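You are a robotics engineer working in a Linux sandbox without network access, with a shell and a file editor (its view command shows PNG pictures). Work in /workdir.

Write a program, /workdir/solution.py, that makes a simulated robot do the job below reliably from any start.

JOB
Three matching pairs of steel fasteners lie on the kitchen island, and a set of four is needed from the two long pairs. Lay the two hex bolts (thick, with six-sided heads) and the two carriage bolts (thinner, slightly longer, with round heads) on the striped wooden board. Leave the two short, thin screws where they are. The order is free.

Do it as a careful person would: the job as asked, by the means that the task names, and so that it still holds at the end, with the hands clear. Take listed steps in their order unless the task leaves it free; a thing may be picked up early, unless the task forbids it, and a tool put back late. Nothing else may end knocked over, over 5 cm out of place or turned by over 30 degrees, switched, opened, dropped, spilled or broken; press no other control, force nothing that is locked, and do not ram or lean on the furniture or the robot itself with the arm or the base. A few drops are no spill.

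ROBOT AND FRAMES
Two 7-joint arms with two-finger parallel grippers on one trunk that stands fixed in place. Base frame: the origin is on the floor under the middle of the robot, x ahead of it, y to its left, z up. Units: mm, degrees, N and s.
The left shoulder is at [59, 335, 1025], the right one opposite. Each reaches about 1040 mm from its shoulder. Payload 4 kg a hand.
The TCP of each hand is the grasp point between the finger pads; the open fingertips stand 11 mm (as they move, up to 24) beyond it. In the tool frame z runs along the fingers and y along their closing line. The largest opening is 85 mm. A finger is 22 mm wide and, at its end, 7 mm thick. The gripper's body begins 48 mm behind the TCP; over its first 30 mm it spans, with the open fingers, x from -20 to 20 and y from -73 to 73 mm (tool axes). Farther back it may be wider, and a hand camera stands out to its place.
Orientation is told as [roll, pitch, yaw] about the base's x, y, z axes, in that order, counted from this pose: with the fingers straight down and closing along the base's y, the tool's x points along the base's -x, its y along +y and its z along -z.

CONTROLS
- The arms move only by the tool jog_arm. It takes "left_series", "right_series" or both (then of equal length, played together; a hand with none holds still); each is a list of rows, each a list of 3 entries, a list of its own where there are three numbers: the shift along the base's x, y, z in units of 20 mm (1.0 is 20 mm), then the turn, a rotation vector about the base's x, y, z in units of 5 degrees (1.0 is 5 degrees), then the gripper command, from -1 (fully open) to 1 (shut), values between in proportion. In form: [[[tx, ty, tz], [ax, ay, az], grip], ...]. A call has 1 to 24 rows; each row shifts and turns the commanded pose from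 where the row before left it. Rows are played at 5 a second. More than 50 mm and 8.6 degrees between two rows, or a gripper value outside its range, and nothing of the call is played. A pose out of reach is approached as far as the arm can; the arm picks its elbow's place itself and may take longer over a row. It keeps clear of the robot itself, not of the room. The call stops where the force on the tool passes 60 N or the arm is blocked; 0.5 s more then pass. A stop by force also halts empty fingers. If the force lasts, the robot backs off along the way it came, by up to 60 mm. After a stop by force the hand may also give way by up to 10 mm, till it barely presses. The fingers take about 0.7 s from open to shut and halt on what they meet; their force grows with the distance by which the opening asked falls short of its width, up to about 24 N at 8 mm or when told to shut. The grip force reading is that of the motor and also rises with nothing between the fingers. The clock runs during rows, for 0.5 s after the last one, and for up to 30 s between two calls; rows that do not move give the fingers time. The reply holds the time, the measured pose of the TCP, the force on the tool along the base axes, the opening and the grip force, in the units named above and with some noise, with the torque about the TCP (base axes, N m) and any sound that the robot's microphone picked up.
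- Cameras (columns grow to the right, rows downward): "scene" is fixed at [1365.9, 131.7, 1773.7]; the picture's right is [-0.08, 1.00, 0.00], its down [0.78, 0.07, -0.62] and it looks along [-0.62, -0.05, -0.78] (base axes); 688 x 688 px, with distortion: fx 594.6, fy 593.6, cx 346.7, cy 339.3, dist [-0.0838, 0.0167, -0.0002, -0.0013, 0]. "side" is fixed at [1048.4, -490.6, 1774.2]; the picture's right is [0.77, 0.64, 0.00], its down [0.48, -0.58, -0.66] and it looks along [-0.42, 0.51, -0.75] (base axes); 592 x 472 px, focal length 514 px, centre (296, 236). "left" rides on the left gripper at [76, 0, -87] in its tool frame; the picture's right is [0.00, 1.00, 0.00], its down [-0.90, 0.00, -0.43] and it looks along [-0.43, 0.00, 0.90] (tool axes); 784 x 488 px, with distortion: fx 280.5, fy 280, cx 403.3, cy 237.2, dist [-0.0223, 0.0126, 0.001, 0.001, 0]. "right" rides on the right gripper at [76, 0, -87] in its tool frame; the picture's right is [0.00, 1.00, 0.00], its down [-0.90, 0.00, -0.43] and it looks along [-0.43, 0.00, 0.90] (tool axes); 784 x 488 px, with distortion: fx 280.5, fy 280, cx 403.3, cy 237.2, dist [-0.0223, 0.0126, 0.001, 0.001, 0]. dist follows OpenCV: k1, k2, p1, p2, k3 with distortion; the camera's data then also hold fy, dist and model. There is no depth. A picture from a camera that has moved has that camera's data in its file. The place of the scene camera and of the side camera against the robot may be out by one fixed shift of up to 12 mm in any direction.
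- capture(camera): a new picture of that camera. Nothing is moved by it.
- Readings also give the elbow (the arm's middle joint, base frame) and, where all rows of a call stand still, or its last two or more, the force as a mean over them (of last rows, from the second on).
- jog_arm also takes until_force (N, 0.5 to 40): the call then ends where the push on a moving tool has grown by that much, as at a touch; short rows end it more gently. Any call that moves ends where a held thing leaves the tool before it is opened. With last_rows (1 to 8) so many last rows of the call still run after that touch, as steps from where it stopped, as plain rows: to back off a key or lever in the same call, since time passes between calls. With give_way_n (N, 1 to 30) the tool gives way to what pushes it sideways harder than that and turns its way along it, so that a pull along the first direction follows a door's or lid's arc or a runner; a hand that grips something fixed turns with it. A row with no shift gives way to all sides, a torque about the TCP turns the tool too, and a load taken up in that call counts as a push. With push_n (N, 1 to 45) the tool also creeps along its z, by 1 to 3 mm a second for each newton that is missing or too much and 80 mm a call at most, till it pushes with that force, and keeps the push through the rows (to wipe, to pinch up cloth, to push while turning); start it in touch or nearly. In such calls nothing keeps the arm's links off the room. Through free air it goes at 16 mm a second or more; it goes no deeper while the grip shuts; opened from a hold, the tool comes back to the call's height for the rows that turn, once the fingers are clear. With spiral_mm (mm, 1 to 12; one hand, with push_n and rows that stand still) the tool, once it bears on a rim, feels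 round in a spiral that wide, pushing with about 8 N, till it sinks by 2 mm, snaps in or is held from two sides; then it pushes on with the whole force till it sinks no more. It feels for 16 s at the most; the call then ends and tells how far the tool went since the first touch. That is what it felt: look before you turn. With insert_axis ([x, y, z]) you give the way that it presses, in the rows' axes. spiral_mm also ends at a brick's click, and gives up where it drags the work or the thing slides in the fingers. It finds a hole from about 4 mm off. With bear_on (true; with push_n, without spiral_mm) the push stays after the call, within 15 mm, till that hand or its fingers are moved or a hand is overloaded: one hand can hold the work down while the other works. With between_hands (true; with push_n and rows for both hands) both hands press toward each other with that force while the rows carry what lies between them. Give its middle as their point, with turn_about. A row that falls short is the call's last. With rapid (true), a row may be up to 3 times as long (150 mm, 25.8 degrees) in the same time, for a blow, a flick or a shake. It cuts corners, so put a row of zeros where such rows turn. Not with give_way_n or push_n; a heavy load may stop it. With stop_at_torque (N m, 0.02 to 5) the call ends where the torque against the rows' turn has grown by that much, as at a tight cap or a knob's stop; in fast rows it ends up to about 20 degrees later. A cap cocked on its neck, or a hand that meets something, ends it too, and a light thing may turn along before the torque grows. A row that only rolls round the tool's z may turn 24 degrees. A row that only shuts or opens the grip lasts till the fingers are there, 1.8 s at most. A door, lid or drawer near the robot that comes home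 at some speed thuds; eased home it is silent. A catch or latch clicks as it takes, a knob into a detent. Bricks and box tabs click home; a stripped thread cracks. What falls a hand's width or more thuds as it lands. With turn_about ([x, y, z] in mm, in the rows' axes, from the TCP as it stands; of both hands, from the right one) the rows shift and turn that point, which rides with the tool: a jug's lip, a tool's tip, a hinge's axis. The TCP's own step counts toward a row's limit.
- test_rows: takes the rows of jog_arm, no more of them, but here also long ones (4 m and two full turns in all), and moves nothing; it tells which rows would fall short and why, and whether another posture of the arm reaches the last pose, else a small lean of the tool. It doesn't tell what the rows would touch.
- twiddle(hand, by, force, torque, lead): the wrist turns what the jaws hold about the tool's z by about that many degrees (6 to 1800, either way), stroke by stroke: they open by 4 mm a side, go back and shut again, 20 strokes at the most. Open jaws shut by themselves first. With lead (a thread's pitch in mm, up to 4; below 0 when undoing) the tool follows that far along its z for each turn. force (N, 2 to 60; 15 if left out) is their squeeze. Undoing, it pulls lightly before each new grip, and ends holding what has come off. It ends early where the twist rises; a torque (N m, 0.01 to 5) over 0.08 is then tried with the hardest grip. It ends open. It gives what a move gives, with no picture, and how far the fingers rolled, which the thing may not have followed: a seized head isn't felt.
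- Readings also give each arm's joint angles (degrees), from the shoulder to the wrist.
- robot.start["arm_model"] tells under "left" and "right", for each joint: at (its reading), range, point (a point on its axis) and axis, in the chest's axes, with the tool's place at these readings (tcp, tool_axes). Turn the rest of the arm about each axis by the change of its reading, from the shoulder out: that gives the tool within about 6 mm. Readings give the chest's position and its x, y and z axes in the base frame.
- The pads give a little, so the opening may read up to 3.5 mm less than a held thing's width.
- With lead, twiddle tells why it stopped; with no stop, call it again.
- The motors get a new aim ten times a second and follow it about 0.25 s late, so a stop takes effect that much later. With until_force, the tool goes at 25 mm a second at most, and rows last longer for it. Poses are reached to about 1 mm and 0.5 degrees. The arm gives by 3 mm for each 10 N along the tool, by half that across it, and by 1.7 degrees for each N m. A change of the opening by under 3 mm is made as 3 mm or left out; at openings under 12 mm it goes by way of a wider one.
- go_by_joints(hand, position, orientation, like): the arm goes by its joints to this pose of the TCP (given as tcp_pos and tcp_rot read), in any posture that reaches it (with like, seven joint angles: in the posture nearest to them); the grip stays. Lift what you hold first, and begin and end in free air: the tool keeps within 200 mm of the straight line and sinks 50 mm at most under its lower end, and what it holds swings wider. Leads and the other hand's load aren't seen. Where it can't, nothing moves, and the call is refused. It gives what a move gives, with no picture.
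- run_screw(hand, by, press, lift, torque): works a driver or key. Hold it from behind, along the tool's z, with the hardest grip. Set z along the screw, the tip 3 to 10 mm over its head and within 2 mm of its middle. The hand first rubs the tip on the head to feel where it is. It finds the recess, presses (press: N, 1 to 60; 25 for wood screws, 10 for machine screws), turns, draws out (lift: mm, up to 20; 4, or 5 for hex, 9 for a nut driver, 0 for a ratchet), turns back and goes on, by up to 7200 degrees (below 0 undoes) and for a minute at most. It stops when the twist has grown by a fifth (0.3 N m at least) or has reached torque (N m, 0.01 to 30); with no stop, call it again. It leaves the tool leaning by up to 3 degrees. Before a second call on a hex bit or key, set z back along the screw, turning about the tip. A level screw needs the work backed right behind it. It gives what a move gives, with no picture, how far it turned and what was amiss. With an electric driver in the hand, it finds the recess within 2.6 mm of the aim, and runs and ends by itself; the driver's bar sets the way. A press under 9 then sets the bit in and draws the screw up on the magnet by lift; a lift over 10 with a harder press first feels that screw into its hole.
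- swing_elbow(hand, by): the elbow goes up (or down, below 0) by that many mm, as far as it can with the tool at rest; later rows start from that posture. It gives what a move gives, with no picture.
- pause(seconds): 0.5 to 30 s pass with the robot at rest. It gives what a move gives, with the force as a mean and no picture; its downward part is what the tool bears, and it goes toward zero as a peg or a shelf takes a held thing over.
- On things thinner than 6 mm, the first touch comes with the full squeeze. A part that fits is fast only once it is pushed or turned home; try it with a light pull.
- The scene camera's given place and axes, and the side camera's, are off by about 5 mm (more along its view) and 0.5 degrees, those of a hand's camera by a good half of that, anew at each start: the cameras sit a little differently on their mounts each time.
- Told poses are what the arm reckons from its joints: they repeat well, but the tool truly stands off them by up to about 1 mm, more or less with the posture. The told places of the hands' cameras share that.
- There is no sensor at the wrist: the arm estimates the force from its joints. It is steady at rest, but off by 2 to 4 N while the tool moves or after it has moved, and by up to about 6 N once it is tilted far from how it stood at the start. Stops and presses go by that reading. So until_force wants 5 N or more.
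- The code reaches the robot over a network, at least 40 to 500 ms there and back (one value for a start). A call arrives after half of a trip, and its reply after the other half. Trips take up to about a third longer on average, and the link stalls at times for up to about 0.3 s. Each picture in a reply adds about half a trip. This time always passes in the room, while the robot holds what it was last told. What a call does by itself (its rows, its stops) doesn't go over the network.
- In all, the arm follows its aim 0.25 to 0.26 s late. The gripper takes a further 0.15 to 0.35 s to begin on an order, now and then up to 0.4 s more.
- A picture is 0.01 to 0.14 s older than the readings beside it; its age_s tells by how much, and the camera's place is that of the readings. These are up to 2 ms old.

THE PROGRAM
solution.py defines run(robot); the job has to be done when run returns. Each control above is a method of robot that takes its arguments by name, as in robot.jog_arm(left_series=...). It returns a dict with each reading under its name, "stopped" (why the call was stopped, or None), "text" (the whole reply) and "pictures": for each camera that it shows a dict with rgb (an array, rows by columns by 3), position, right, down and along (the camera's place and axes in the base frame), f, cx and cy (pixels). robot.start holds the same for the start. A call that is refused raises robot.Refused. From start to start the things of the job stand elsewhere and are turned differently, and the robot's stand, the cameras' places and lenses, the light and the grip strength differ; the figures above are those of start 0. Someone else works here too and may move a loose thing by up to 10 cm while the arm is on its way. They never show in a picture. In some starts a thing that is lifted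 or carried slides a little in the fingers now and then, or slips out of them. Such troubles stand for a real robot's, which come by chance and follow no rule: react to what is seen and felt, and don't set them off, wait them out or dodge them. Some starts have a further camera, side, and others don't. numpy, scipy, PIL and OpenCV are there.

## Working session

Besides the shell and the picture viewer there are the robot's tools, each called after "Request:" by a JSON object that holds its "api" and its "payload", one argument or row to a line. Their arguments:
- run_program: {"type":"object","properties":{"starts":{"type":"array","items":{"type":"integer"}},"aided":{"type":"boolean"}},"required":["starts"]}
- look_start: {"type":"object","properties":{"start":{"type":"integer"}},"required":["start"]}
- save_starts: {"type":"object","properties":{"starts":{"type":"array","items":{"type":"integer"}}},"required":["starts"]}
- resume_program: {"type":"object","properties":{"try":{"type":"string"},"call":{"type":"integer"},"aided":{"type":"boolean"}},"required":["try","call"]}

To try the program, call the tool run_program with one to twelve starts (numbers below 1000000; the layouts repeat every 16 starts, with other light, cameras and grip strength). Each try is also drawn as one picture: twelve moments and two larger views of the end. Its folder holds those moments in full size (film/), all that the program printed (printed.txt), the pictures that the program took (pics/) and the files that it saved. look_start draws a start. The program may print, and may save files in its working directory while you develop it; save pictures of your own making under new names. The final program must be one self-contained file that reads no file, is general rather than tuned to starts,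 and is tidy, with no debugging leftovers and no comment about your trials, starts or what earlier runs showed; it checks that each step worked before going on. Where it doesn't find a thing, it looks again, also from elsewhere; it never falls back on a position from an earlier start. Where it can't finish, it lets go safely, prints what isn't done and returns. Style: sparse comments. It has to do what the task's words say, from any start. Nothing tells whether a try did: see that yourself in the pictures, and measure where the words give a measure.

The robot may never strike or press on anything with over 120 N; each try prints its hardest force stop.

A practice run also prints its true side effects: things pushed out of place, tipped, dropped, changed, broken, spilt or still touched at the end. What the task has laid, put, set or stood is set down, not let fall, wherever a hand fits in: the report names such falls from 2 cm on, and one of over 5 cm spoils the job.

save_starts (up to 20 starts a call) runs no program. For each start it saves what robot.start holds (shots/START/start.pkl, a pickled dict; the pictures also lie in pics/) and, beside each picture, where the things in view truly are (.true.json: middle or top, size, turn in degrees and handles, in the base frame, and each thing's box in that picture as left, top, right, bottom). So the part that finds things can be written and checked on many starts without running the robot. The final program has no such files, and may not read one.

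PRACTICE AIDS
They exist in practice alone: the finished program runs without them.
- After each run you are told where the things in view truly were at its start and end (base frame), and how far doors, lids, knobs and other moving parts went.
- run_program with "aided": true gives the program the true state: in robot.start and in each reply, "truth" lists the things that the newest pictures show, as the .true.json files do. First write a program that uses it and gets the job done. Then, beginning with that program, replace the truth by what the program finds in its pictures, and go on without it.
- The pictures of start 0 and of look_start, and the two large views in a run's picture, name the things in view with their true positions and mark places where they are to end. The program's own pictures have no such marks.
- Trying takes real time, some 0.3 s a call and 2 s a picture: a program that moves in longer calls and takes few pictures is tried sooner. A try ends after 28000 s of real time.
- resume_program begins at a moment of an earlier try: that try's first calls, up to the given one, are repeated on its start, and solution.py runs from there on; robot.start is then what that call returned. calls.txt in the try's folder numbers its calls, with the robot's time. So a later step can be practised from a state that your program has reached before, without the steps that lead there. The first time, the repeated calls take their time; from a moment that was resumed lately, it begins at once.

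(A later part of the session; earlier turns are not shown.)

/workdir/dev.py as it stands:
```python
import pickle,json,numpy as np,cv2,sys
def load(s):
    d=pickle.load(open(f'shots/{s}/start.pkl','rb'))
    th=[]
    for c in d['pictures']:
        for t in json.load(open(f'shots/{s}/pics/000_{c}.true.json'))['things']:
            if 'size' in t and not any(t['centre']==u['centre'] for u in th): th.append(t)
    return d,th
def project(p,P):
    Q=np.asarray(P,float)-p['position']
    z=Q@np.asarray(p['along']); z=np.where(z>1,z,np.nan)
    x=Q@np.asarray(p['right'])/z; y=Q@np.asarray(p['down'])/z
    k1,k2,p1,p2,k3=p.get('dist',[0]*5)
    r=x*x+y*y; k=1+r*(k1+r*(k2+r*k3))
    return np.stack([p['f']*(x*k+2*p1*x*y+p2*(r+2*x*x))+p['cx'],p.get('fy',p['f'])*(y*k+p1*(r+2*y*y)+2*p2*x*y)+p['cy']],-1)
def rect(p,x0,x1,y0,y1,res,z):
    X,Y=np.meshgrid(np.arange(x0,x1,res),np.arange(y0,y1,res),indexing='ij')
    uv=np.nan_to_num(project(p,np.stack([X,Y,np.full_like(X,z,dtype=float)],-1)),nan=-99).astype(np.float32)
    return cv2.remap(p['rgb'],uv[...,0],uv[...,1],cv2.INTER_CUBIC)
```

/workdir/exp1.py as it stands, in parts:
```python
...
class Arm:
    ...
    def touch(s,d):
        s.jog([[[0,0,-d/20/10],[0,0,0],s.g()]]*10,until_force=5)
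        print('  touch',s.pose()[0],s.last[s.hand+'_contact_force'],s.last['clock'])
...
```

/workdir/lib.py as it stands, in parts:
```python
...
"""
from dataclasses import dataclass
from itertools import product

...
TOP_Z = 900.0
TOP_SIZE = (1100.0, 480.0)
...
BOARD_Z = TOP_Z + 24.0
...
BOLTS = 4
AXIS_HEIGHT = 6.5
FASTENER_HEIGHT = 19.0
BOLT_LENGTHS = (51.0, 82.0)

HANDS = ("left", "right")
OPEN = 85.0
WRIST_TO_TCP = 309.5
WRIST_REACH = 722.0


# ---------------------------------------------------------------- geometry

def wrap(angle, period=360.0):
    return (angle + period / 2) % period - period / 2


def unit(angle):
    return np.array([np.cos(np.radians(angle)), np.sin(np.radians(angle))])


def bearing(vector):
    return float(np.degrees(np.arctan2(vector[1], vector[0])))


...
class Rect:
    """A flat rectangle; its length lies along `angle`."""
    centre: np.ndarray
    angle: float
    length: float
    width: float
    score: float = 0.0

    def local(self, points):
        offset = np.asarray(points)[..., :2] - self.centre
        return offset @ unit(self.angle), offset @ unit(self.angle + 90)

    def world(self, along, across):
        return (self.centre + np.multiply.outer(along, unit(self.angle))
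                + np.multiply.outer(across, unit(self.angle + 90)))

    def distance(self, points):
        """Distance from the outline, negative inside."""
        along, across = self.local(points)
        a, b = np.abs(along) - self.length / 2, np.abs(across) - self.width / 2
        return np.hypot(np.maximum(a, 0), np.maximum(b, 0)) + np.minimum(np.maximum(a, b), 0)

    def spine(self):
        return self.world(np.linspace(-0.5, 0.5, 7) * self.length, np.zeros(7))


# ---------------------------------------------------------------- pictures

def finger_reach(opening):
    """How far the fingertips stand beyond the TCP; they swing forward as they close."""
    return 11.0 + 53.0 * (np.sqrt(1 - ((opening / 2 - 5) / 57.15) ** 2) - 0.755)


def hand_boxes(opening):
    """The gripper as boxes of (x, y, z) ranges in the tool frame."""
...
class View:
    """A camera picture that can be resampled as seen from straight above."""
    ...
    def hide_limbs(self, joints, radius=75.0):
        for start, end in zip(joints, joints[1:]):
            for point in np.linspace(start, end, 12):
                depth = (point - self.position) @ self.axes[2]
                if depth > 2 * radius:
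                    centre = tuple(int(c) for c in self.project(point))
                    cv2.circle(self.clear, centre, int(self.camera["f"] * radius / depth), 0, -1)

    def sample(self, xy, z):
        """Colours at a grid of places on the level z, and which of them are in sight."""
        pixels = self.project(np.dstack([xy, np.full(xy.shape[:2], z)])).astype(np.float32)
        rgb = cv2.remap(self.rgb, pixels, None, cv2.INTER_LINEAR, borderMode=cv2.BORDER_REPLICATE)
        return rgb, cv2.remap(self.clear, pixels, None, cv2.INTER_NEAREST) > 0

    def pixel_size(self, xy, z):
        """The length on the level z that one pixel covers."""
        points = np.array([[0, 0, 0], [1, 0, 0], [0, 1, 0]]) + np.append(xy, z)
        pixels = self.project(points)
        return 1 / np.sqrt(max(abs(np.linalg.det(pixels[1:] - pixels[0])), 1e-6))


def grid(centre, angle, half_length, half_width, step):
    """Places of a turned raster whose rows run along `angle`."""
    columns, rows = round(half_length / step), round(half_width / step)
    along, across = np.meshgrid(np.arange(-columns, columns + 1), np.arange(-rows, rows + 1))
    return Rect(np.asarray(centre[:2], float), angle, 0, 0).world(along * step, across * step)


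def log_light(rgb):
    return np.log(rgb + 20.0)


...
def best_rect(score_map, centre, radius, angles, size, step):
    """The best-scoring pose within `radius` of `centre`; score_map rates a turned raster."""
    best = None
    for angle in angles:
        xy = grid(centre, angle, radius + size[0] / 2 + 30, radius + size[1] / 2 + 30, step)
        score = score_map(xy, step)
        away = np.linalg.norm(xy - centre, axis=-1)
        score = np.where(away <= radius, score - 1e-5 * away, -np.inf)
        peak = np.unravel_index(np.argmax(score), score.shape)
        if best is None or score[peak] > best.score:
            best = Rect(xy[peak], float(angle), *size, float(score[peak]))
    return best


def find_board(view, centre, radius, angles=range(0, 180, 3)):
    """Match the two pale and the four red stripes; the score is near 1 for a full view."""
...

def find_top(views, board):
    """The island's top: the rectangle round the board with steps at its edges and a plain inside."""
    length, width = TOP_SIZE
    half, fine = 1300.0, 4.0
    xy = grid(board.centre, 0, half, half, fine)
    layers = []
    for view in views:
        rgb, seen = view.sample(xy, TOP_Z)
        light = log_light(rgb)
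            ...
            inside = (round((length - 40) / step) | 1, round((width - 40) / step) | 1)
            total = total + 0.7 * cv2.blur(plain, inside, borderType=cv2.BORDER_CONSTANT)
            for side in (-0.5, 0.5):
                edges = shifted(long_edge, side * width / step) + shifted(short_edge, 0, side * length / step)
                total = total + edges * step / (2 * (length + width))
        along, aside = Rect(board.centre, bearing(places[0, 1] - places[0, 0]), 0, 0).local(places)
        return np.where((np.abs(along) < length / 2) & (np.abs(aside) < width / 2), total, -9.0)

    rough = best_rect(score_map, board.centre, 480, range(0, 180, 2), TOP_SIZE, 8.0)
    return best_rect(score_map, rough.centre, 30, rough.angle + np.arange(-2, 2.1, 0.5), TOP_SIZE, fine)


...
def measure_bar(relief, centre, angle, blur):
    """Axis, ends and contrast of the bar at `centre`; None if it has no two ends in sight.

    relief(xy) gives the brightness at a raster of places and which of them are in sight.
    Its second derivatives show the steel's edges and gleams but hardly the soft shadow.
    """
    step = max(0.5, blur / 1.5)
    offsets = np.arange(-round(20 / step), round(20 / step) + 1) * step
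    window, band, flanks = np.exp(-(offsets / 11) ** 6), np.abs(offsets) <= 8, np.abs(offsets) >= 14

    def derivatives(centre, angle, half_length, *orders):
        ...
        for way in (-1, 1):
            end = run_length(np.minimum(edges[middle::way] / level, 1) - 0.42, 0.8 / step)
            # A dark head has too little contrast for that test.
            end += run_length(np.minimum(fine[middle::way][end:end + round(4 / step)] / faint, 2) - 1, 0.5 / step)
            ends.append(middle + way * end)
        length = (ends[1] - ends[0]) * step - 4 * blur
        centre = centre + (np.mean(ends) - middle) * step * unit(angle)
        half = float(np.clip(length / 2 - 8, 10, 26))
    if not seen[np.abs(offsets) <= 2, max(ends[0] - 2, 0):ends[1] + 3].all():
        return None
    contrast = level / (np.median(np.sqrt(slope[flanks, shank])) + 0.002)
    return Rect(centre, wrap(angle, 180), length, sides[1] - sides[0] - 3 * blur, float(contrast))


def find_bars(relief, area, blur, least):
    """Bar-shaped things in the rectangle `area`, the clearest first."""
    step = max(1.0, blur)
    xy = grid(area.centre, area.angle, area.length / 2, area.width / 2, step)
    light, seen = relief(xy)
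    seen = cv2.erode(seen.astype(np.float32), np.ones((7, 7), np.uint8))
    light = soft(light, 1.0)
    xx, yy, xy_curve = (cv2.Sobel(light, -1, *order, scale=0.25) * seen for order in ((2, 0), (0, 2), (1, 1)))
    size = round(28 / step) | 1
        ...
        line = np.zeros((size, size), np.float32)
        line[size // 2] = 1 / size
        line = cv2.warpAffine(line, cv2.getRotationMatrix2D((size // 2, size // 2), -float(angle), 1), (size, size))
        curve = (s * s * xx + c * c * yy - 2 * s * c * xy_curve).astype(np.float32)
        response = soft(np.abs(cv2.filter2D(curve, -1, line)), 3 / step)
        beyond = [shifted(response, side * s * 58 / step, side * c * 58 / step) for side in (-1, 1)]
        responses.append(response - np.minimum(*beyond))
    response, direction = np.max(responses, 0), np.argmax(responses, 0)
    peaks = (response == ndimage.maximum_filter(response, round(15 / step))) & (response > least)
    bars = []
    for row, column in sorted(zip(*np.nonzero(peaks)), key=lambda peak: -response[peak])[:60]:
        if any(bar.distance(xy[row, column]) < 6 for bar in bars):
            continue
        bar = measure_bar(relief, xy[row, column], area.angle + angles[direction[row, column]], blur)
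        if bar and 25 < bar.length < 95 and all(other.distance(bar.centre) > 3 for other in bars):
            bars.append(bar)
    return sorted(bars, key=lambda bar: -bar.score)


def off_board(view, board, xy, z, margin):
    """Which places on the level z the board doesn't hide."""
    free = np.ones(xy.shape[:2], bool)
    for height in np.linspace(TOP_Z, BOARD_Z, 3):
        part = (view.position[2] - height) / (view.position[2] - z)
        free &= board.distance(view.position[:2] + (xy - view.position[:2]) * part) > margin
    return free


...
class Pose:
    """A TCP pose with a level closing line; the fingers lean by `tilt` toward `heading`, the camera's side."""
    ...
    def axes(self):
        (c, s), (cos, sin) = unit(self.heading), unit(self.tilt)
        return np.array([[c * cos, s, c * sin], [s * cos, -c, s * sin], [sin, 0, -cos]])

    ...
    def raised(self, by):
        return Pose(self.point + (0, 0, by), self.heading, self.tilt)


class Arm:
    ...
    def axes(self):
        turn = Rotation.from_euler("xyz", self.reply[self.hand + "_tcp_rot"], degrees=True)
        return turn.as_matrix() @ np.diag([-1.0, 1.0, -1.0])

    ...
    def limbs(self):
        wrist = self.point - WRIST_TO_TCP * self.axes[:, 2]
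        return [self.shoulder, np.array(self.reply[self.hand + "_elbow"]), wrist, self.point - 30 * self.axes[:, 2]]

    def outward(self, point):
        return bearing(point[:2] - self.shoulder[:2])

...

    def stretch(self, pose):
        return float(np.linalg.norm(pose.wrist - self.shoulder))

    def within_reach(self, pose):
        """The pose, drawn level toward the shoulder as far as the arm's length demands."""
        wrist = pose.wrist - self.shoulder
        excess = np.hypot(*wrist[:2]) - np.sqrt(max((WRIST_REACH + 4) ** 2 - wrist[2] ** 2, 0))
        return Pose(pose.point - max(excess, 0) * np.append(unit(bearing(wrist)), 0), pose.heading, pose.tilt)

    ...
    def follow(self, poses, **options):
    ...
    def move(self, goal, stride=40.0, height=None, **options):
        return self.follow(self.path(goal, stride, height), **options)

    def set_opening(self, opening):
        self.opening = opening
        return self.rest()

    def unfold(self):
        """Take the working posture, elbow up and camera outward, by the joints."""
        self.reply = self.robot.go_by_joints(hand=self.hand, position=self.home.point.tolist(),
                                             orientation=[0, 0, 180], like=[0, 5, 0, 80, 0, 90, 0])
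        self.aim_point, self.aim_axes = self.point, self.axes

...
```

View /workdir/m0.png

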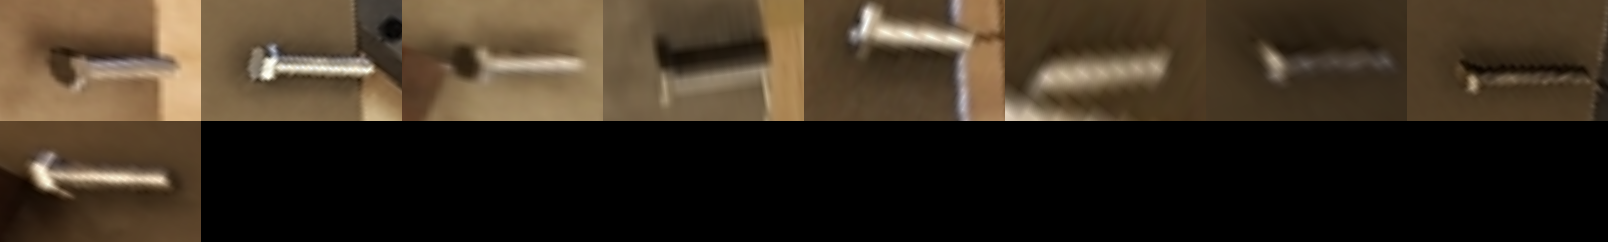

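```bash
cd /workdir; python3 - <<'E'
s=open('src/a_head.py').read()
s=s.replace('''    score: float = 0.0

''','''    score: float = 0.0
    whole: bool = True
    level: float = TOP_Z

''')
s=s.replace("from dataclasses import dataclass","from dataclasses import dataclass, replace")
s=s.replace("BOLT_LENGTHS = (51.0, 82.0)\n","BOLT_LENGTHS = (51.0, 82.0)\nBOLT_WIDTHS = (6.5, 22.0)\n")
s=s.replace("WRIST_TO_TCP = 309.5\n","UPPER_ARM, FOREARM, WRIST_TO_TCP = 420.8, 314.3, 309.5\n")
s=s.replace("WRIST_REACH = 722.0\n","WRIST_REACH = 722.0\nTIP_GAP = 1.5\nCARRY = 35.0\nTOUCH_FORCE = 5.5\n")
open('src/a_head.py','w').write(s)

s=open('src/b_view.py').read()
s=s.replace("score - 1e-5 * away","score - 0.006 * away / radius")
s=s.replace('''    def pixel_size(''','''    def share_seen(self, rect, z):
        places = rect.world(*np.meshgrid(np.linspace(-0.5, 0.5, 15) * rect.length, np.linspace(-0.5, 0.5, 9) * rect.width))
        return float(self.sample(places, z)[1].mean())

    def along_rays(self, xy, z, to_z):
        """Where the lines of sight through places on the level z meet the level to_z."""
        return self.position[:2] + (xy - self.position[:2]) * (self.position[2] - to_z) / (self.position[2] - z)

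    def pixel_size(''')
open('src/b_view.py','w').write(s)

s=open('src/c_fast.py').read()
s=s.replace('''    """Axis, ends and contrast of the bar at `centre`; None if it has no two ends in sight.
''','''    """Axis, ends and contrast of the bar at `centre`, and whether both its ends are in sight.
''')
s=s.replace('''    if not seen[np.abs(offsets) <= 2, max(ends[0] - 2, 0):ends[1] + 3].all():
        return None
''','''    whole = bool(seen[np.abs(offsets) <= 2, max(ends[0] - 2, 0):ends[1] + 3].all())
''').replace("float(contrast))","float(contrast), whole)")
s=s.replace('''        if any(bar.distance(xy[row, column]) < 6 for bar in bars):
            continue
''','''        if any(bar.distance(xy[row, column]) < 5 for bar in bars):
            continue
''')
s=s.replace('''        if bar and 25 < bar.length < 95 and all(other.distance(bar.centre) > 3 for other in bars):
            bars.append(bar)
    return sorted(bars, key=lambda bar: -bar.score)
''','''        if all(other.distance(bar.centre) > 2 for other in bars):
            bars.append(bar)
    return sorted((bar for bar in bars if 24 < bar.length < 92 and bar.width > 5 and bar.score > 2.5),
                  key=lambda bar: -bar.score)
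''')
s=s.replace("def find_bars(relief, area, blur, least):","def find_bars(relief, area, blur):").replace("(response > least)","(response > 0.003)")
a=s.index('def off_board')
s=s[:a]+'''def picture_blur(view, place):
    return float(np.clip(0.6 * view.pixel_size(place, TOP_Z), 0.6, 1.5))


def bars_on_top(view, area, board, top=None):
    z = TOP_Z + AXIS_HEIGHT

    def relief(xy):
        rgb, seen = view.sample(xy, z)
        for height in np.linspace(TOP_Z, BOARD_Z, 3):
            seen &= board.distance(view.along_rays(xy, z, height)) > 1
        if top is not None:
            seen &= top.distance(xy) < 5
        return log_light(rgb.mean(-1)), seen

    return find_bars(relief, area, picture_blur(view, area.centre))


def bars_on_board(view, board):
    """Bars on the board, found after its stripes are taken out of the picture."""
    step, stride, span = 0.5, 10, 17
    rgb, in_sight = view.sample(grid(board.centre, board.angle, board.length / 2, board.width / 2, step), BOARD_Z)
    light = log_light(rgb.mean(-1))
    coarse = np.where(in_sight, cv2.blur(light, (5, 1)), np.inf)[:, ::stride]
    coarse[:, [0, -1]] = np.inf
    coarse = np.pad(coarse, ((0, 0), (span, span)), constant_values=np.inf)
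    windows = np.sort(np.lib.stride_tricks.sliding_window_view(coarse, 2 * span + 1, axis=1))
    counts = np.isfinite(windows).sum(-1, keepdims=True)
    stripes = np.nan_to_num(np.take_along_axis(windows, counts // 2, -1)[..., 0], posinf=0)
    flat = (light - cv2.resize(stripes, light.shape[::-1])).astype(np.float32)

    def relief(xy):
        xy = view.along_rays(xy, BOARD_Z + AXIS_HEIGHT, BOARD_Z)
        along, across = board.local(xy)
        pixels = (np.dstack([along + board.length / 2, across + board.width / 2]) / step).astype(np.float32)
        seen = view.sample(xy, BOARD_Z)[1] & (board.distance(xy) < -2)
        return cv2.remap(flat, pixels, None, cv2.INTER_LINEAR), seen

    return [replace(bar, level=BOARD_Z) for bar in find_bars(relief, board, picture_blur(view, board.centre))]


'''
open('src/c_fast.py','w').write(s)

s=open('src/e_arm.py').read()
s=s.replace('''    def within_reach(''','''    def can_take(self, pose):
        """Whether the arm reaches the pose with its elbow up and its wrist neither straight nor folded."""
        offset = pose.wrist - self.shoulder
        stretch = np.linalg.norm(offset)
        if not 280 < stretch <= WRIST_REACH or abs(self.twist(pose)) > 125:
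            return False
        dip = np.degrees(np.arccos((FOREARM ** 2 + stretch ** 2 - UPPER_ARM ** 2) / (2 * FOREARM * stretch)))
        level, rise = unit(np.degrees(np.arcsin(offset[2] / stretch)) - dip)
        forearm = np.append(level * unit(bearing(offset)), rise)
        fingers = pose.axes[:, 2]
        return fingers[2] < rise and 14 < np.degrees(np.arccos(np.clip(forearm @ fingers, -1, 1))) < 108

    def within_reach(''')
s=s.replace('''    def stretch(self, pose):
        return float(np.linalg.norm(pose.wrist - self.shoulder))

''','')
s=s.replace('''    def set_opening(''','''    def rise_to(self, z):
        if self.aim_point[2] < z - 1:
            self.move(self.pose.raised(z - self.aim_point[2]), 25)

    def feel_down(self, z, force=TOUCH_FORCE):
        """Creep down to the height z; gives the reason if something ended that sooner."""
        drop = self.aim_point[2] - z
        steps = np.linspace(0, drop, 2 + int(abs(drop) / 1.5))[1:]
        return self.follow([self.pose.raised(-step) for step in steps], until_force=force)

    def set_opening(''')
open('src/e_arm.py','w').write(s)
E
cat > src/f_plan.py <<'E'
# ---------------------------------------------------------------- planning

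def pad_point(tilt, opening):
    """Where a bolt's axis meets the leaning pads when their lowest corner just clears the surface (tool axes)."""
    cos, sin = unit(tilt)
    above = AXIS_HEIGHT - TIP_GAP
    ahead = (min((above - 0.5) * cos / max(sin, 1e-3), 22 / cos - above * sin / cos) - above * sin / cos) / 2
    return np.array([-11 + ahead * cos + above * sin, 0, finger_reach(opening) + ahead * sin - above * cos])


def pose_holding(held, place, level, heading, tilt):
    """The pose that puts the tool point `held` where a bolt's middle is when it lies at `place`."""
    pose = Pose(np.append(place, level + AXIS_HEIGHT), heading, tilt)
    pose.point -= pose.axes @ held
    return pose


@cache
def hand_points(*openings):
    return np.array([point for opening in openings for x, y, z in hand_boxes(opening)
                     for point in product(np.linspace(*x, 4), np.linspace(*y, 2), np.linspace(*z, 6))])


def clearance(pose, points, bars, board=None):
    """The least level distance from low points of the hand to the fasteners and the board."""
    points = pose.point + points @ pose.axes.T
    obstacles = [(replace(bar, width=15.0), bar.level + FASTENER_HEIGHT) for bar in bars
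                 if np.linalg.norm(bar.centre - pose.point[:2]) < 170]
    if board is not None:
        obstacles.append((board, BOARD_Z))
    return min([rect.distance(points[points[:, 2] < height + 3]).min(initial=99) for rect, height in obstacles] + [99])


@dataclass
class Grip:
    """A way to take a bolt: across its shank, or by its two ends where the arm must lean the other way."""
    arm: Arm
    endwise: bool
    turn: float
    tilt: float
    slide: float
    opening: float
    width: float

    @property
    def held(self):
        """The bolt's middle in the tool frame."""
        cos, sin = unit(self.tilt)
        return pad_point(self.tilt, self.width) - self.slide * np.array([cos, 0, sin])

    @property
    def release(self):
        return OPEN if self.endwise else 30.0

    def pose(self, bolt):
        return pose_holding(self.held, bolt.centre, bolt.level, bolt.angle + self.turn, self.tilt)

    def holds(self):
        low, high = (52, 72) if self.endwise else (6.8, 13.5)
        return low < self.arm.width < high


def plan_laying(grip, board, top, laid):
    """The cost and pose of the best place for the gripped bolt: central, borne by the island, clear of others."""
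    arm, held = grip.arm, grip.held
    points = hand_points(grip.release, grip.width)
    places = grid(board.centre, board.angle, board.length / 2 - 55, board.width / 2 - 55, 14).reshape(-1, 2)
    costs = (0.06 * np.linalg.norm(places - board.centre, axis=1) + 0.6 * np.maximum(board.distance(places) + 80, 0)
             + 0.5 * np.maximum(top.distance(places) + 50, 0))
    best = (np.inf, None)
    for place, place_cost in sorted(zip(places, costs), key=lambda pair: pair[1]):
        for tilt, twist in product(range(15, 61, 5) if grip.endwise else [grip.tilt], (0, -25, 25, -55, 55)):
            cost = place_cost + 0.08 * abs(twist) + 0.2 * abs(tilt - grip.tilt) + 0.25 * grip.endwise * tilt
            if cost >= best[0]:
                continue
            pose = pose_holding(held, place, BOARD_Z, arm.outward(place) + twist, tilt)
            if not (arm.can_take(pose) and arm.can_take(pose.raised(26))):
                continue
            spine = Rect(place, pose.heading + 90 * grip.endwise, 67, 0).spine()
            room = min([clearance(pose, points, laid)] + [bar.distance(spine).min() - 12 for bar in laid])
            cost += max(26 - room, 0)
            if room > 7 and cost < best[0]:
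                best = (cost, pose)
    return best


def grip_options(arm, bolt):
    """Grips with their costs; slim openings, a skew and a shift from the middle are for tight places."""
    for tilt, flip in product(range(0, 61, 5), (0, 180)):
        lean = 0.4 * tilt + 1.2 * max(tilt - 35, 0)
        for skew, slide, opening in product((0, -8, 8, -16, 16, -24, 24), (0, -7, 7, -13, 13), (38, 28, 21)):
            if opening > 18 + 0.45 * abs(skew):
                cost = lean + 1.3 * abs(skew) + 0.8 * abs(slide) + 0.7 * (38 - opening)
                yield cost, Grip(arm, False, flip + skew, tilt, slide, opening, 9.0)
        for skew, slide in product((0, -5, 5), (0, -7, 7) if tilt <= 10 else (0,)):
            cost = lean + 22 + 2 * abs(skew) + 2 * abs(slide) + 60 * (not bolt.whole)
            yield cost, Grip(arm, True, flip + 90 + skew, tilt, slide, OPEN, float(np.clip(round(bolt.length), 59, 67)))


def plan_grip(arms, bolt, others, board, top, laid, failed):
    """The cheapest grip that is in reach, clear of other things and lets the bolt be laid on the board.

    The first of `arms` is preferred; grips like the `failed` ones cost more.
    """
    options = [(cost + 15 * rank, grip) for rank, arm in enumerate(arms) for cost, grip in grip_options(arm, bolt)]
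    layings = {}
    best = (np.inf, None)
    for cost, grip in sorted(options, key=lambda option: option[0]):
        if cost >= best[0]:
            break
        arm, pose = grip.arm, grip.pose(bolt)
        if not (arm.can_take(pose) and arm.can_take(pose.raised(CARRY))):
            continue
        key = (arm.hand, grip.endwise, grip.tilt)
        if key not in layings:
            layings[key] = plan_laying(grip, board, top, laid)[0]
        cost += layings[key] + 0.06 * abs(arm.twist(pose)) + 0.05 * abs(wrap(pose.heading - arm.pose.heading))
        cost += sum(8 + 8 * (abs(old.tilt - grip.tilt) < 8) + 8 * (old.slide == grip.slide)
                    for old in failed if old.endwise == grip.endwise)
        if cost >= best[0]:
            continue
        points = hand_points(grip.opening, (grip.opening + grip.width) / 2, grip.width)
        room = clearance(pose, points, others, board if bolt.level < BOARD_Z else None)
        cost += 4 * max(9 - room, 0) + 20 * max(3 - room, 0)
        if room > 0.5 and cost < best[0]:
            best = (cost, grip)
    return best[1]


E
sed -i 's/^from itertools import product/from functools import cache\nfrom itertools import product/' src/a_head.py
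cat > src/g_job.py <<'E'
# ---------------------------------------------------------------- the job

def is_bolt(bar):
    return (BOLT_LENGTHS[0] < bar.length < BOLT_LENGTHS[1] and BOLT_WIDTHS[0] < bar.width < BOLT_WIDTHS[1]
            and bar.score > 4)


def gap(one, other):
    return float(np.linalg.norm(one.centre - other.centre))


class Job:
    def __init__(self, robot):
        self.robot = robot
        self.arms = [Arm(robot, hand) for hand in HANDS]
        self.active = None
        self.board = self.top = self.near_board = None
        self.bars = []
        self.leads = []
        self.failed = []

    # what is known

    def laid(self):
        """Bolts that lie on the board, well within its edges."""
        return [bar for bar in self.bars if bar.level == BOARD_Z and is_bolt(bar) and bar.whole
                and self.board.distance(bar.spine()).max() < -12]

    def waiting(self):
        laid = self.laid()
        return [bar for bar in self.bars if is_bolt(bar) and not any(bar is done for done in laid)]

    def on_board(self):
        return [bar for bar in self.bars if bar.level == BOARD_Z]

    def forget(self, place, radius=15):
        self.bars = [bar for bar in self.bars if np.linalg.norm(bar.centre - place) > radius]

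    # looking

    def fixed_views(self, pictures=None):
        names = [name for name in ("scene", "side") if name in self.robot.start["pictures"]]
        views = [View((pictures or self.robot.capture(camera=name)["pictures"])[name]) for name in names]
        for view, arm in product(views, self.arms):
            view.hide_limbs(arm.limbs())
        return views

    def locate_board(self, views):
        """Search these views for the board wherever it may be."""
        centre, radius = ((500, 0), 950) if self.board is None else (self.board.centre, 200)
        board = max((find_board(view, centre, radius) for view in views), key=lambda found: found.score)
        if board.score < 0.2:
            return False
        if self.board is not None and gap(board, self.board) > 35:
            self.bars = [bar for bar in self.bars if bar.level == TOP_Z]
        self.board = board
        return True

    def fit_board(self, view):
        """The board as this view shows it; None if it isn't where it should be."""
        share = view.share_seen(self.board, BOARD_Z)
        if share < 0.06:
            return self.board
        board = find_board(view, self.board.centre, 36, self.board.angle + np.arange(-4, 5, 2))
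        return board if board.score > 0.4 * share - 0.03 else None

    def survey(self, views):
        """Note as leads what these views show on the top and the hands haven't seen."""
        for view in views:
            board = self.fit_board(view) or self.board
            top = find_top([view], board, self.top)
            for bar in bars_on_top(view, top, board, top):
                self.add_lead(bar)

    def add_lead(self, bar):
        if any(gap(bar, known) < 32 and known.whole for known in self.bars):
            return
        twins = [lead for lead in self.leads if gap(bar, lead) < 32]
        self.leads = [lead for lead in self.leads if gap(bar, lead) >= 32]
        self.leads.append(max([bar] + twins, key=self.promise))

    def promise(self, lead):
        """How much a lead looks like a bolt; from 1 on it is worth a visit in any case."""
        return (min(lead.length + 10 * (not lead.whole), 60) / 50 * min(lead.score / 4, 1) * min(lead.width / 7, 1)
                * (0.75 if self.top.distance(lead.centre) > -8 else 1))

    def look(self, arm, place, reach=150):
        """Take a picture with the hand and renew what is known round `place` and on the board."""
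        view = arm.view()
        board = self.fit_board(view)
        if board is None:
            self.locate_board([view] + self.fixed_views())
            board = self.fit_board(view) or self.board
        share = view.share_seen(board, BOARD_Z)
        if share > 0.4:
            self.board = board
        self.near_board = board
        area = Rect(np.asarray(place[:2], float), 0, 2 * reach, 2 * reach)
        found = [bar for bar in bars_on_top(view, area, board) if self.top.distance(bar.centre) < 20]
        if share > 0.12:
            found += bars_on_board(view, board)

        def in_plain_sight(bar):
            roomy = replace(bar, length=bar.length + 30, width=30.0)
            if bar.level == BOARD_Z:
                searched = share > 0.12
            else:
                searched = area.distance(bar.centre) < -15 and board.distance(bar.spine()).min() > 25
            return searched and view.share_seen(roomy, bar.level) == 1

        kept = [bar for bar in self.bars if not in_plain_sight(bar)]
        for bar in found:
            twins = [old for old in kept if old.distance(bar.centre) < 6 or bar.distance(old.centre) < 6]
            if bar.whole or is_bolt(bar) or not any(old.whole for old in twins):
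                kept = [old for old in kept if not any(old is twin for twin in twins)] + [bar]
        self.bars = kept
        self.leads = [lead for lead in self.leads if not any(gap(lead, bar) < 32 and bar.whole for bar in found)]
        for bar in found:
            if not bar.whole and not is_bolt(bar) and bar.level == TOP_Z:
                self.add_lead(bar)
        return found

    # moving

    def nearest_arm(self, place):
        return min(self.arms, key=lambda arm: np.linalg.norm(arm.shoulder[:2] - place))

    def park(self):
        if self.active is not None:
            self.active.rise_to(BOARD_Z + 90)
            self.active.opening = OPEN
            self.active.move(self.active.home)
            self.active = None

    def use(self, arm):
        if self.active is not arm:
            self.park()
        self.active = arm

    def look_from_above(self, place, height=130, twist=0, reach=150, arm=None):
        arm = arm or self.nearest_arm(place)
        self.use(arm)
        arm.rise_to(BOARD_Z + 65)
        arm.opening = OPEN
        heading = arm.outward(place) + twist
        tilt = float(np.clip((np.linalg.norm(place - arm.shoulder[:2]) - 620) / 6, 20, 45))
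        arm.move(Pose(np.append(place - unit(heading) * 55, TOP_Z + height), heading, tilt))
        return self.look(arm, place, reach)

    # one bolt

    def plan(self, bolt):
        others = [bar for bar in self.bars if bar is not bolt]
        arms = sorted(self.arms, key=lambda arm: arm is not self.active)
        board = self.near_board if gap(self.near_board, self.board) < 45 else self.board
        return plan_grip(arms, bolt, others, board, self.top, [bar for bar in others if bar.level == BOARD_Z],
                         [grip for place, grip in self.failed if np.linalg.norm(place - bolt.centre) < 40])

    def approach(self, bolt):
        """Come down over the bolt, looking anew at each height; gives it and its grip once it has stayed put."""
        grip, heights = None, []
        for _ in range(9):
            if not heights:
                grip, heights = self.plan(bolt), [70, 28]
                if grip is None:
                    return bolt, None
            arm = grip.arm
            if arm is not self.active or np.linalg.norm(arm.point[:2] - bolt.centre) > 60:
                self.use(arm)
                arm.rise_to(BOARD_Z + 65)
            arm.opening = OPEN
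            if arm.move(grip.pose(bolt).raised(heights.pop(0))):
                return bolt, None
            seen = [bar for bar in self.look(arm, bolt.centre) if is_bolt(bar) and gap(bar, bolt) < 25]
            if not seen:
                return None, None
            now = min(seen, key=lambda bar: gap(bar, bolt))
            now.angle = bolt.angle + wrap(now.angle - bolt.angle, 180)
            if gap(now, bolt) > 7 or abs(now.angle - bolt.angle) > 6 or len(heights) == 1 and self.cramped(grip, now):
                heights = []
            elif not heights:
                return now, grip
            bolt = now
        return bolt, None

    def cramped(self, grip, bolt):
        others = [bar for bar in self.bars if bar is not bolt]
        board = self.near_board if bolt.level < BOARD_Z else None
        return clearance(grip.pose(bolt), hand_points(grip.opening, grip.width), others, board) < 0.5

    def pick(self, bolt, grip):
        """Feel for the surface beside the bolt, shut the fingers just above it and lift."""
        arm, goal = grip.arm, grip.pose(bolt)
        swing = (finger_reach(grip.width) - finger_reach(grip.opening)) * unit(grip.tilt)[0]
        touch_z = goal.point[2] - swing - TIP_GAP
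        arm.opening = grip.opening
        arm.move(goal.raised(24))
        if arm.move(goal.raised(touch_z + 8 - goal.point[2]), 8, until_force=9) or arm.feel_down(touch_z - 3.5):
            if arm.point[2] > touch_z + 3:
                return False
            goal = goal.raised(arm.point[2] - touch_z)
        arm.move(goal)
        arm.set_opening(0.0)
        if not grip.holds():
            return False
        return not arm.move(goal.raised(CARRY), 10) and grip.holds()

    def carry(self, grip, goal):
        """Bring the bolt low over the top to just above `goal`, higher only over what lies on the board."""
        held, obstacles = grip.held, self.on_board()

        def height(pose):
            distance = min([bar.distance(pose.point) for bar in obstacles] + [999])
            lift = CARRY + 14 * np.clip((125 - distance) / 50, 0, 1)
            return TOP_Z + AXIS_HEIGHT + lift - (pose.axes @ held)[2]

        return not grip.arm.move(goal.raised(height(goal) - goal.point[2]), 25, height) and grip.holds()

    def lay(self, grip):
        """Carry the bolt to a free place on the board and set it down by touch."""
        arm = grip.arm
        for _ in range(4):
            goal = plan_laying(grip, self.board, self.top, self.on_board())[1]
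            if goal is None or not self.carry(grip, goal):
                return False
            place = (goal.point + goal.axes @ grip.held)[:2]
            self.look(arm, place, 40)
            self.forget(place)
            if (self.near_board.distance(place) > -45
                    or clearance(goal, hand_points(grip.release, grip.width), self.on_board()) < 3):
                continue
            arm.move(goal.raised(8), 8, until_force=9) or arm.feel_down(goal.point[2] - 5)
            if grip.holds() and arm.point[2] > goal.point[2] + 3:
                arm.feel_down(goal.point[2] - 5, 12)
            if grip.holds() and arm.point[2] < goal.point[2] - 4:
                arm.move(goal.raised(25), 10)
                self.locate_board(self.fixed_views())
                continue
            return True
        return False

    def let_go(self, arm, opening):
        """Open the fingers, but not before what they hold rests on something; then rise clear."""
        if arm.opening == 0 and arm.width > 3:
            arm.feel_down(TOP_Z + 10)
        if arm.opening == 0 and arm.width > 3:
            arm.set_opening(max(opening, min(arm.width + 15, OPEN)))
        arm.rise_to(BOARD_Z + 65)

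    def fetch(self, target):
        bolt, grip = self.approach(target)
        if bolt is None:
            self.forget(target.centre, 25)
            self.look_from_above(target.centre, 150, reach=170)
            return
        if grip is None:
            self.forget(bolt.centre)
            return
        arm = grip.arm
        if self.pick(bolt, grip):
            self.forget(bolt.centre)
            if self.lay(grip):
                arm.set_opening(grip.release)
        else:
            self.failed.append((bolt.centre, grip))
        self.let_go(arm, grip.release)
        self.look_from_above((arm.point + arm.axes @ grip.held)[:2], 150, reach=170, arm=arm)

    # the whole

    def find_island(self):
        views = self.fixed_views(self.robot.start["pictures"])
        for arm in self.arms:
            arm.unfold()
        views += self.fixed_views()
        if not self.locate_board(views):
            for arm, heading in product(self.arms, (0, -50, 50)):
                self.use(arm)
                arm.move(Pose(np.append(arm.shoulder[:2] + 520 * unit(heading), 1220), heading, 50))
                views.append(arm.view())
            if not self.locate_board(views):
                return False
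        self.top = find_top(views, self.board)
        self.near_board = self.board
        self.survey(views)
        return True

    def check_board(self):
        for height, twist in ((210, 0), (180, 40), (180, -40)):
            self.look_from_above(self.board.centre, height, twist, arm=self.active)
            if len(self.laid()) >= BOLTS:
                break

    def sweep(self, twist):
        """Look over the whole top with the hands, until a bolt turns up."""
        places = self.top.world(*np.meshgrid(np.linspace(-430, 430, 4), (-110, 110))).reshape(-1, 2)
        for place in sorted(places, key=lambda place: place[1]):
            self.look_from_above(place, 200, twist, 190)
            if len(self.waiting()) + len(self.laid()) >= BOLTS:
                break

    def clear_known(self, least_promise):
        """Fetch the bolts seen and visit the leads, the nearest first."""
        for _ in range(16):
            waiting = self.waiting()
            leads = [lead for lead in self.leads if self.promise(lead) >= least_promise]
            if not waiting and len(self.laid()) >= BOLTS:
                leads = [lead for lead in leads if self.promise(lead) >= 1]
            if not waiting + leads:
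                return
            here = (self.active or self.arms[0]).point[:2]
            target = min(waiting + leads, key=lambda bar: np.linalg.norm(bar.centre - here)
                         + 2000 * (self.nearest_arm(bar.centre) is not self.active))
            if any(target is bolt for bolt in waiting):
                self.fetch(target)
            else:
                self.look_from_above(target.centre)
                self.leads = [lead for lead in self.leads if gap(lead, target) > 32]

    def work(self):
        if not self.find_island():
            return
        for round_ in range(5):
            self.clear_known(1.0 if round_ == 0 else 0.5)
            self.check_board()
            self.park()
            views = self.fixed_views()
            self.survey(views)
            pending = self.waiting() or any(self.promise(lead) >= 1 for lead in self.leads)
            if not pending and len(self.laid()) >= BOLTS:
                return
            if not pending and round_ >= 1:
                self.sweep(35 * (round_ - 2))


def run(robot):
    job = Job(robot)
    try:
        job.work()
    except robot.Refused as refusal:
        print("A move was refused:", refusal)
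    if job.active is not None:
        job.let_go(job.active, OPEN)
        job.park()
    if job.board is None:
        print("Not done: the striped board wasn't found.")
    elif len(job.laid()) < BOLTS:
        print(f"Not done: only {len(job.laid())} of the {BOLTS} long bolts were seen to lie on the board.")
    else:
        print("Done: the four long bolts lie on the board.")
E
python3 - <<'E'
s=open('/workdir/src/b_view.py').read()
s=s.replace("def find_top(views, board):","def find_top(views, board, near=None):")
s=s.replace('''    rough = best_rect(score_map, board.centre, 480, range(0, 180, 2), TOP_SIZE, 8.0)
    return best_rect(score_map, rough.centre, 30, rough.angle + np.arange(-2, 2.1, 0.5), TOP_SIZE, fine)''','''    near = near or best_rect(score_map, board.centre, 480, range(0, 180, 2), TOP_SIZE, 8.0)
    return best_rect(score_map, near.centre, 35, near.angle + np.arange(-2, 2.1, 0.5), TOP_SIZE, fine)''')
open('/workdir/src/b_view.py','w').write(s)
E
cat > src/z_debug.py <<'E'


# ---- development trace
import pickle, sys, time
_LOG = open('trace.txt', 'w'); _REC = []; _run = run; _S = {}
def _f(x):
    if isinstance(x, Rect): return f"<{x.centre[0]:.0f},{x.centre[1]:.0f} a{x.angle:.0f} L{x.length:.0f} W{x.width:.0f} s{x.score:.2g}{'' if x.whole else ' cut'}{' B' if x.level>910 else ''}>"
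    if isinstance(x, Grip): return f"G({x.arm.hand[0]} {'END' if x.endwise else 'across'} turn{x.turn} t{x.tilt} sl{x.slide} o{x.opening})"
    if isinstance(x, Arm): return x.hand[0]
    if isinstance(x, Pose): return f"P({np.round(x.point,1)} h{x.heading:.0f} t{x.tilt:.0f})"
    if isinstance(x, (list, tuple)): return '[' + ' '.join(_f(y) for y in x) + ']'
    if isinstance(x, np.ndarray): return str(np.round(x))
    if isinstance(x, (View, dict)): return 'v'
    if isinstance(x, float): return f'{x:.1f}'
    return str(x)
def _say(*a): print(f"{_S.get('clock',0):6.1f}", *a, file=_LOG, flush=True)
def _trace(cls, name, extra=None):
    f = getattr(cls, name)
    def g(self, *a, **k):
        r = f(self, *a, **k); _say(name, _f(a), '->', _f(r), extra(self) if extra else ''); return r
    setattr(cls, name, g)
for n in ('plan', 'approach', 'pick', 'carry', 'lay', 'locate_board', 'check_board', 'sweep'): _trace(Job, n)
_trace(Job, 'look', lambda j: 'board ' + _f(j.near_board))
_trace(Job, 'survey', lambda j: _f(j.top) + ' leads ' + ' '.join(_f(l) + f'{j.promise(l):.2f}' for l in j.leads))
_trace(Arm, 'feel_down', lambda a: f"z {a.point[2]:.1f} F {a.reply[a.hand+'_contact_force']}")
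_trace(Arm, 'set_opening', lambda a: f"w {a.width} z {a.point[2]:.1f} F {a.reply[a.hand+'_contact_force']}")
_play = Arm.play
def _p(self, rows, **k):
    r = _play(self, rows, **k); _S['clock'] = self.reply['clock']
    if r and 'as much as was asked' not in r: _say('STOP', r, self.point, self.width)
    snd = [l for l in self.reply['text'].split('\n') if 'sound' in l or 'heard' in l]
    if snd: _say('SOUND', snd)
    if not r and np.linalg.norm(self.point - self.aim_point) > 2: _say('LAG', np.round(self.point - self.aim_point, 1), self.reply[self.hand + '_joint angles'])
    return r and r[:60]
Arm.play = _p
_view = Arm.view
def _v(self):
    v = _view(self); j = _S['job']
    _REC.append(dict(pic={k: x for k, x in v.camera.items() if k != 'rgb'}, position=v.position, tcp=self.point, axes=self.axes, width=self.width, hand=self.hand, board=j.board, top=j.top, clock=_S.get('clock', 0), png=cv2.imencode('.png', np.asarray(v.camera['rgb']))[1]))
    _say('view', len(_REC) - 1, self.hand[0], np.round(self.point), self.reply[self.hand + '_joint angles'])
    return v
Arm.view = _v
_init = Job.__init__
def _i(self, r): _init(self, r); _S['job'] = self
Job.__init__ = _i
def run(robot):
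    try: _run(robot)
    finally:
        j = _S['job']; _say('end', _f(j.bars))
        for d in _REC:
            for k in ('board', 'top'): d[k] = d[k] and vars(d[k])
        pickle.dump(_REC, open('views.pkl', 'wb'))
E
cat > build.sh <<'E'
cd /workdir; cat src/[a-g]_*.py > lib.py
if [ "$1" = final ]; then cp lib.py solution.py; else cat lib.py src/z_debug.py > solution.py; fi
python3 -m py_compile solution.py
E
sh build.sh
cat > t_plan.py <<'E'
from dev import load
from lib import *
import pickle,time
res=pickle.load(open('bt.pkl','rb'))
class R: pass
for s in range(16):
    d,th=load(s); r=R(); r.start=d; arms=[Arm(r,h) for h in HANDS]; top=res[s,'scene'][1]
    rect=lambda t: Rect(np.array(t['centre'][:2]),t['yaw']+90,t['size'][1],t['size'][0])
    board=[rect(t) for t in th if 'board' in t['name']][0]; bars=[rect(t) for t in th if 'board' not in t['name']]; laid=[]; o=''; t0=time.time()
    for b in [b for b in bars if b.length>50]:
        bars=[x for x in bars if x is not b]
        g=plan_grip(sorted(arms,key=lambda a:np.linalg.norm(a.shoulder[:2]-b.centre)),b,bars,board,top,laid,[])
        if g is None: o+=' NONE'; continue
        c,p=plan_laying(g,board,top,laid); pl=(p.point+p.axes@g.held)[:2]; laid.append(Rect(pl,p.heading+90*g.endwise,b.length,10,level=BOARD_Z))
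        o+=f" | {g.arm.hand[0]}{'E' if g.endwise else 'A'} sk{wrap(g.turn,90):.0f} t{g.tilt}/{p.tilt} s{g.slide} o{g.opening:.0f} m{-board.distance(pl):.0f}"
    print(s,o,round(time.time()-t0,1))
E
python3 t_plan.py
```

```text
0  | rA sk8 t35/35 s0 o38 m78 | rA sk0 t40/40 s0 o38 m83 | lA sk0 t35/35 s0 o38 m83 | lA sk0 t35/35 s0 o38 m50 2.2
1  | rA sk0 t25/25 s0 o38 m83 | rA sk0 t30/30 s0 o38 m83 | lA sk0 t15/15 s0 o38 m92 | lA sk-8 t35/35 s0 o38 m83 1.7
2  | rA sk0 t25/25 s0 o38 m83 | rA sk8 t35/35 s0 o38 m97 | lA sk0 t10/10 s0 o38 m83 | lA sk0 t15/15 s0 o38 m78 1.6
3  | rA sk0 t25/25 s0 o38 m83 | rA sk0 t25/25 s0 o38 m92 | lA sk0 t25/25 s0 o38 m83 | lA sk0 t25/25 s0 o38 m97 0.6
4  | rA sk0 t15/15 s0 o38 m83 | rA sk0 t20/20 s0 o38 m111 | lA sk0 t15/15 s0 o38 m83 | lA sk0 t25/25 s0 o38 m83 0.5
5  | rA sk0 t5/5 s0 o38 m83 | rA sk0 t25/25 s0 o38 m125 | lA sk0 t25/25 s0 o38 m83 | lA sk0 t30/30 s0 o38 m83 2.4
6  | rA sk0 t20/20 s0 o38 m97 | rA sk0 t15/15 s0 o38 m83 | lA sk0 t15/15 s0 o38 m83 | lE sk0 t25/30 s0 o85 m83 1.6
7  | rA sk-8 t40/40 s-7 o38 m125 | rA sk0 t20/20 s0 o38 m83 | lA sk0 t10/10 s0 o38 m83 | lA sk0 t20/20 s0 o38 m78 2.2
8  | rA sk0 t10/10 s0 o38 m97 | rA sk0 t15/15 s0 o38 m83 | lA sk0 t35/35 s0 o38 m125 | lE sk0 t30/45 s0 o85 m83 2.8
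9  | rA sk0 t15/15 s0 o38 m97 | rA sk0 t10/10 s0 o38 m83 | lA sk0 t10/10 s0 o38 m83 | lA sk0 t10/10 s0 o38 m78 1.0
10  | rA sk0 t25/25 s0 o38 m97 | rA sk0 t35/35 s0 o38 m111 | lE sk0 t30/30 s0 o85 m97 | lE sk0 t30/30 s0 o85 m83 4.4
11  | rA sk0 t25/25 s0 o38 m97 | rA sk0 t20/20 s0 o38 m83 | lA sk0 t15/15 s0 o38 m83 | lA sk0 t25/25 s0 o38 m78 1.0
12  | rA sk16 t35/35 s0 o38 m125 | rA sk0 t15/15 s0 o38 m83 | lA sk0 t10/10 s0 o38 m83 | lA sk0 t10/10 s0 o38 m78 0.9
13  | lA sk16 t35/35 s0 o38 m125 | lA sk-16 t50/50 s0 o38 m97 | rA sk0 t0/0 s0 o38 m83 | rA sk0 t0/0 s0 o38 m78 2.2
14  | lA sk0 t0/0 s0 o38 m125 | lA sk0 t0/0 s0 o38 m111 | lA sk0 t0/0 s0 o38 m111 | lA sk0 t10/10 s0 o38 m78 1.5
15  | rE sk0 t20/20 s0 o85 m83 | rE sk0 t40/30 s0 o85 m125 | lA sk0 t10/10 s0 o38 m83 | lA sk0 t25/25 s0 o38 m83 0.9
```

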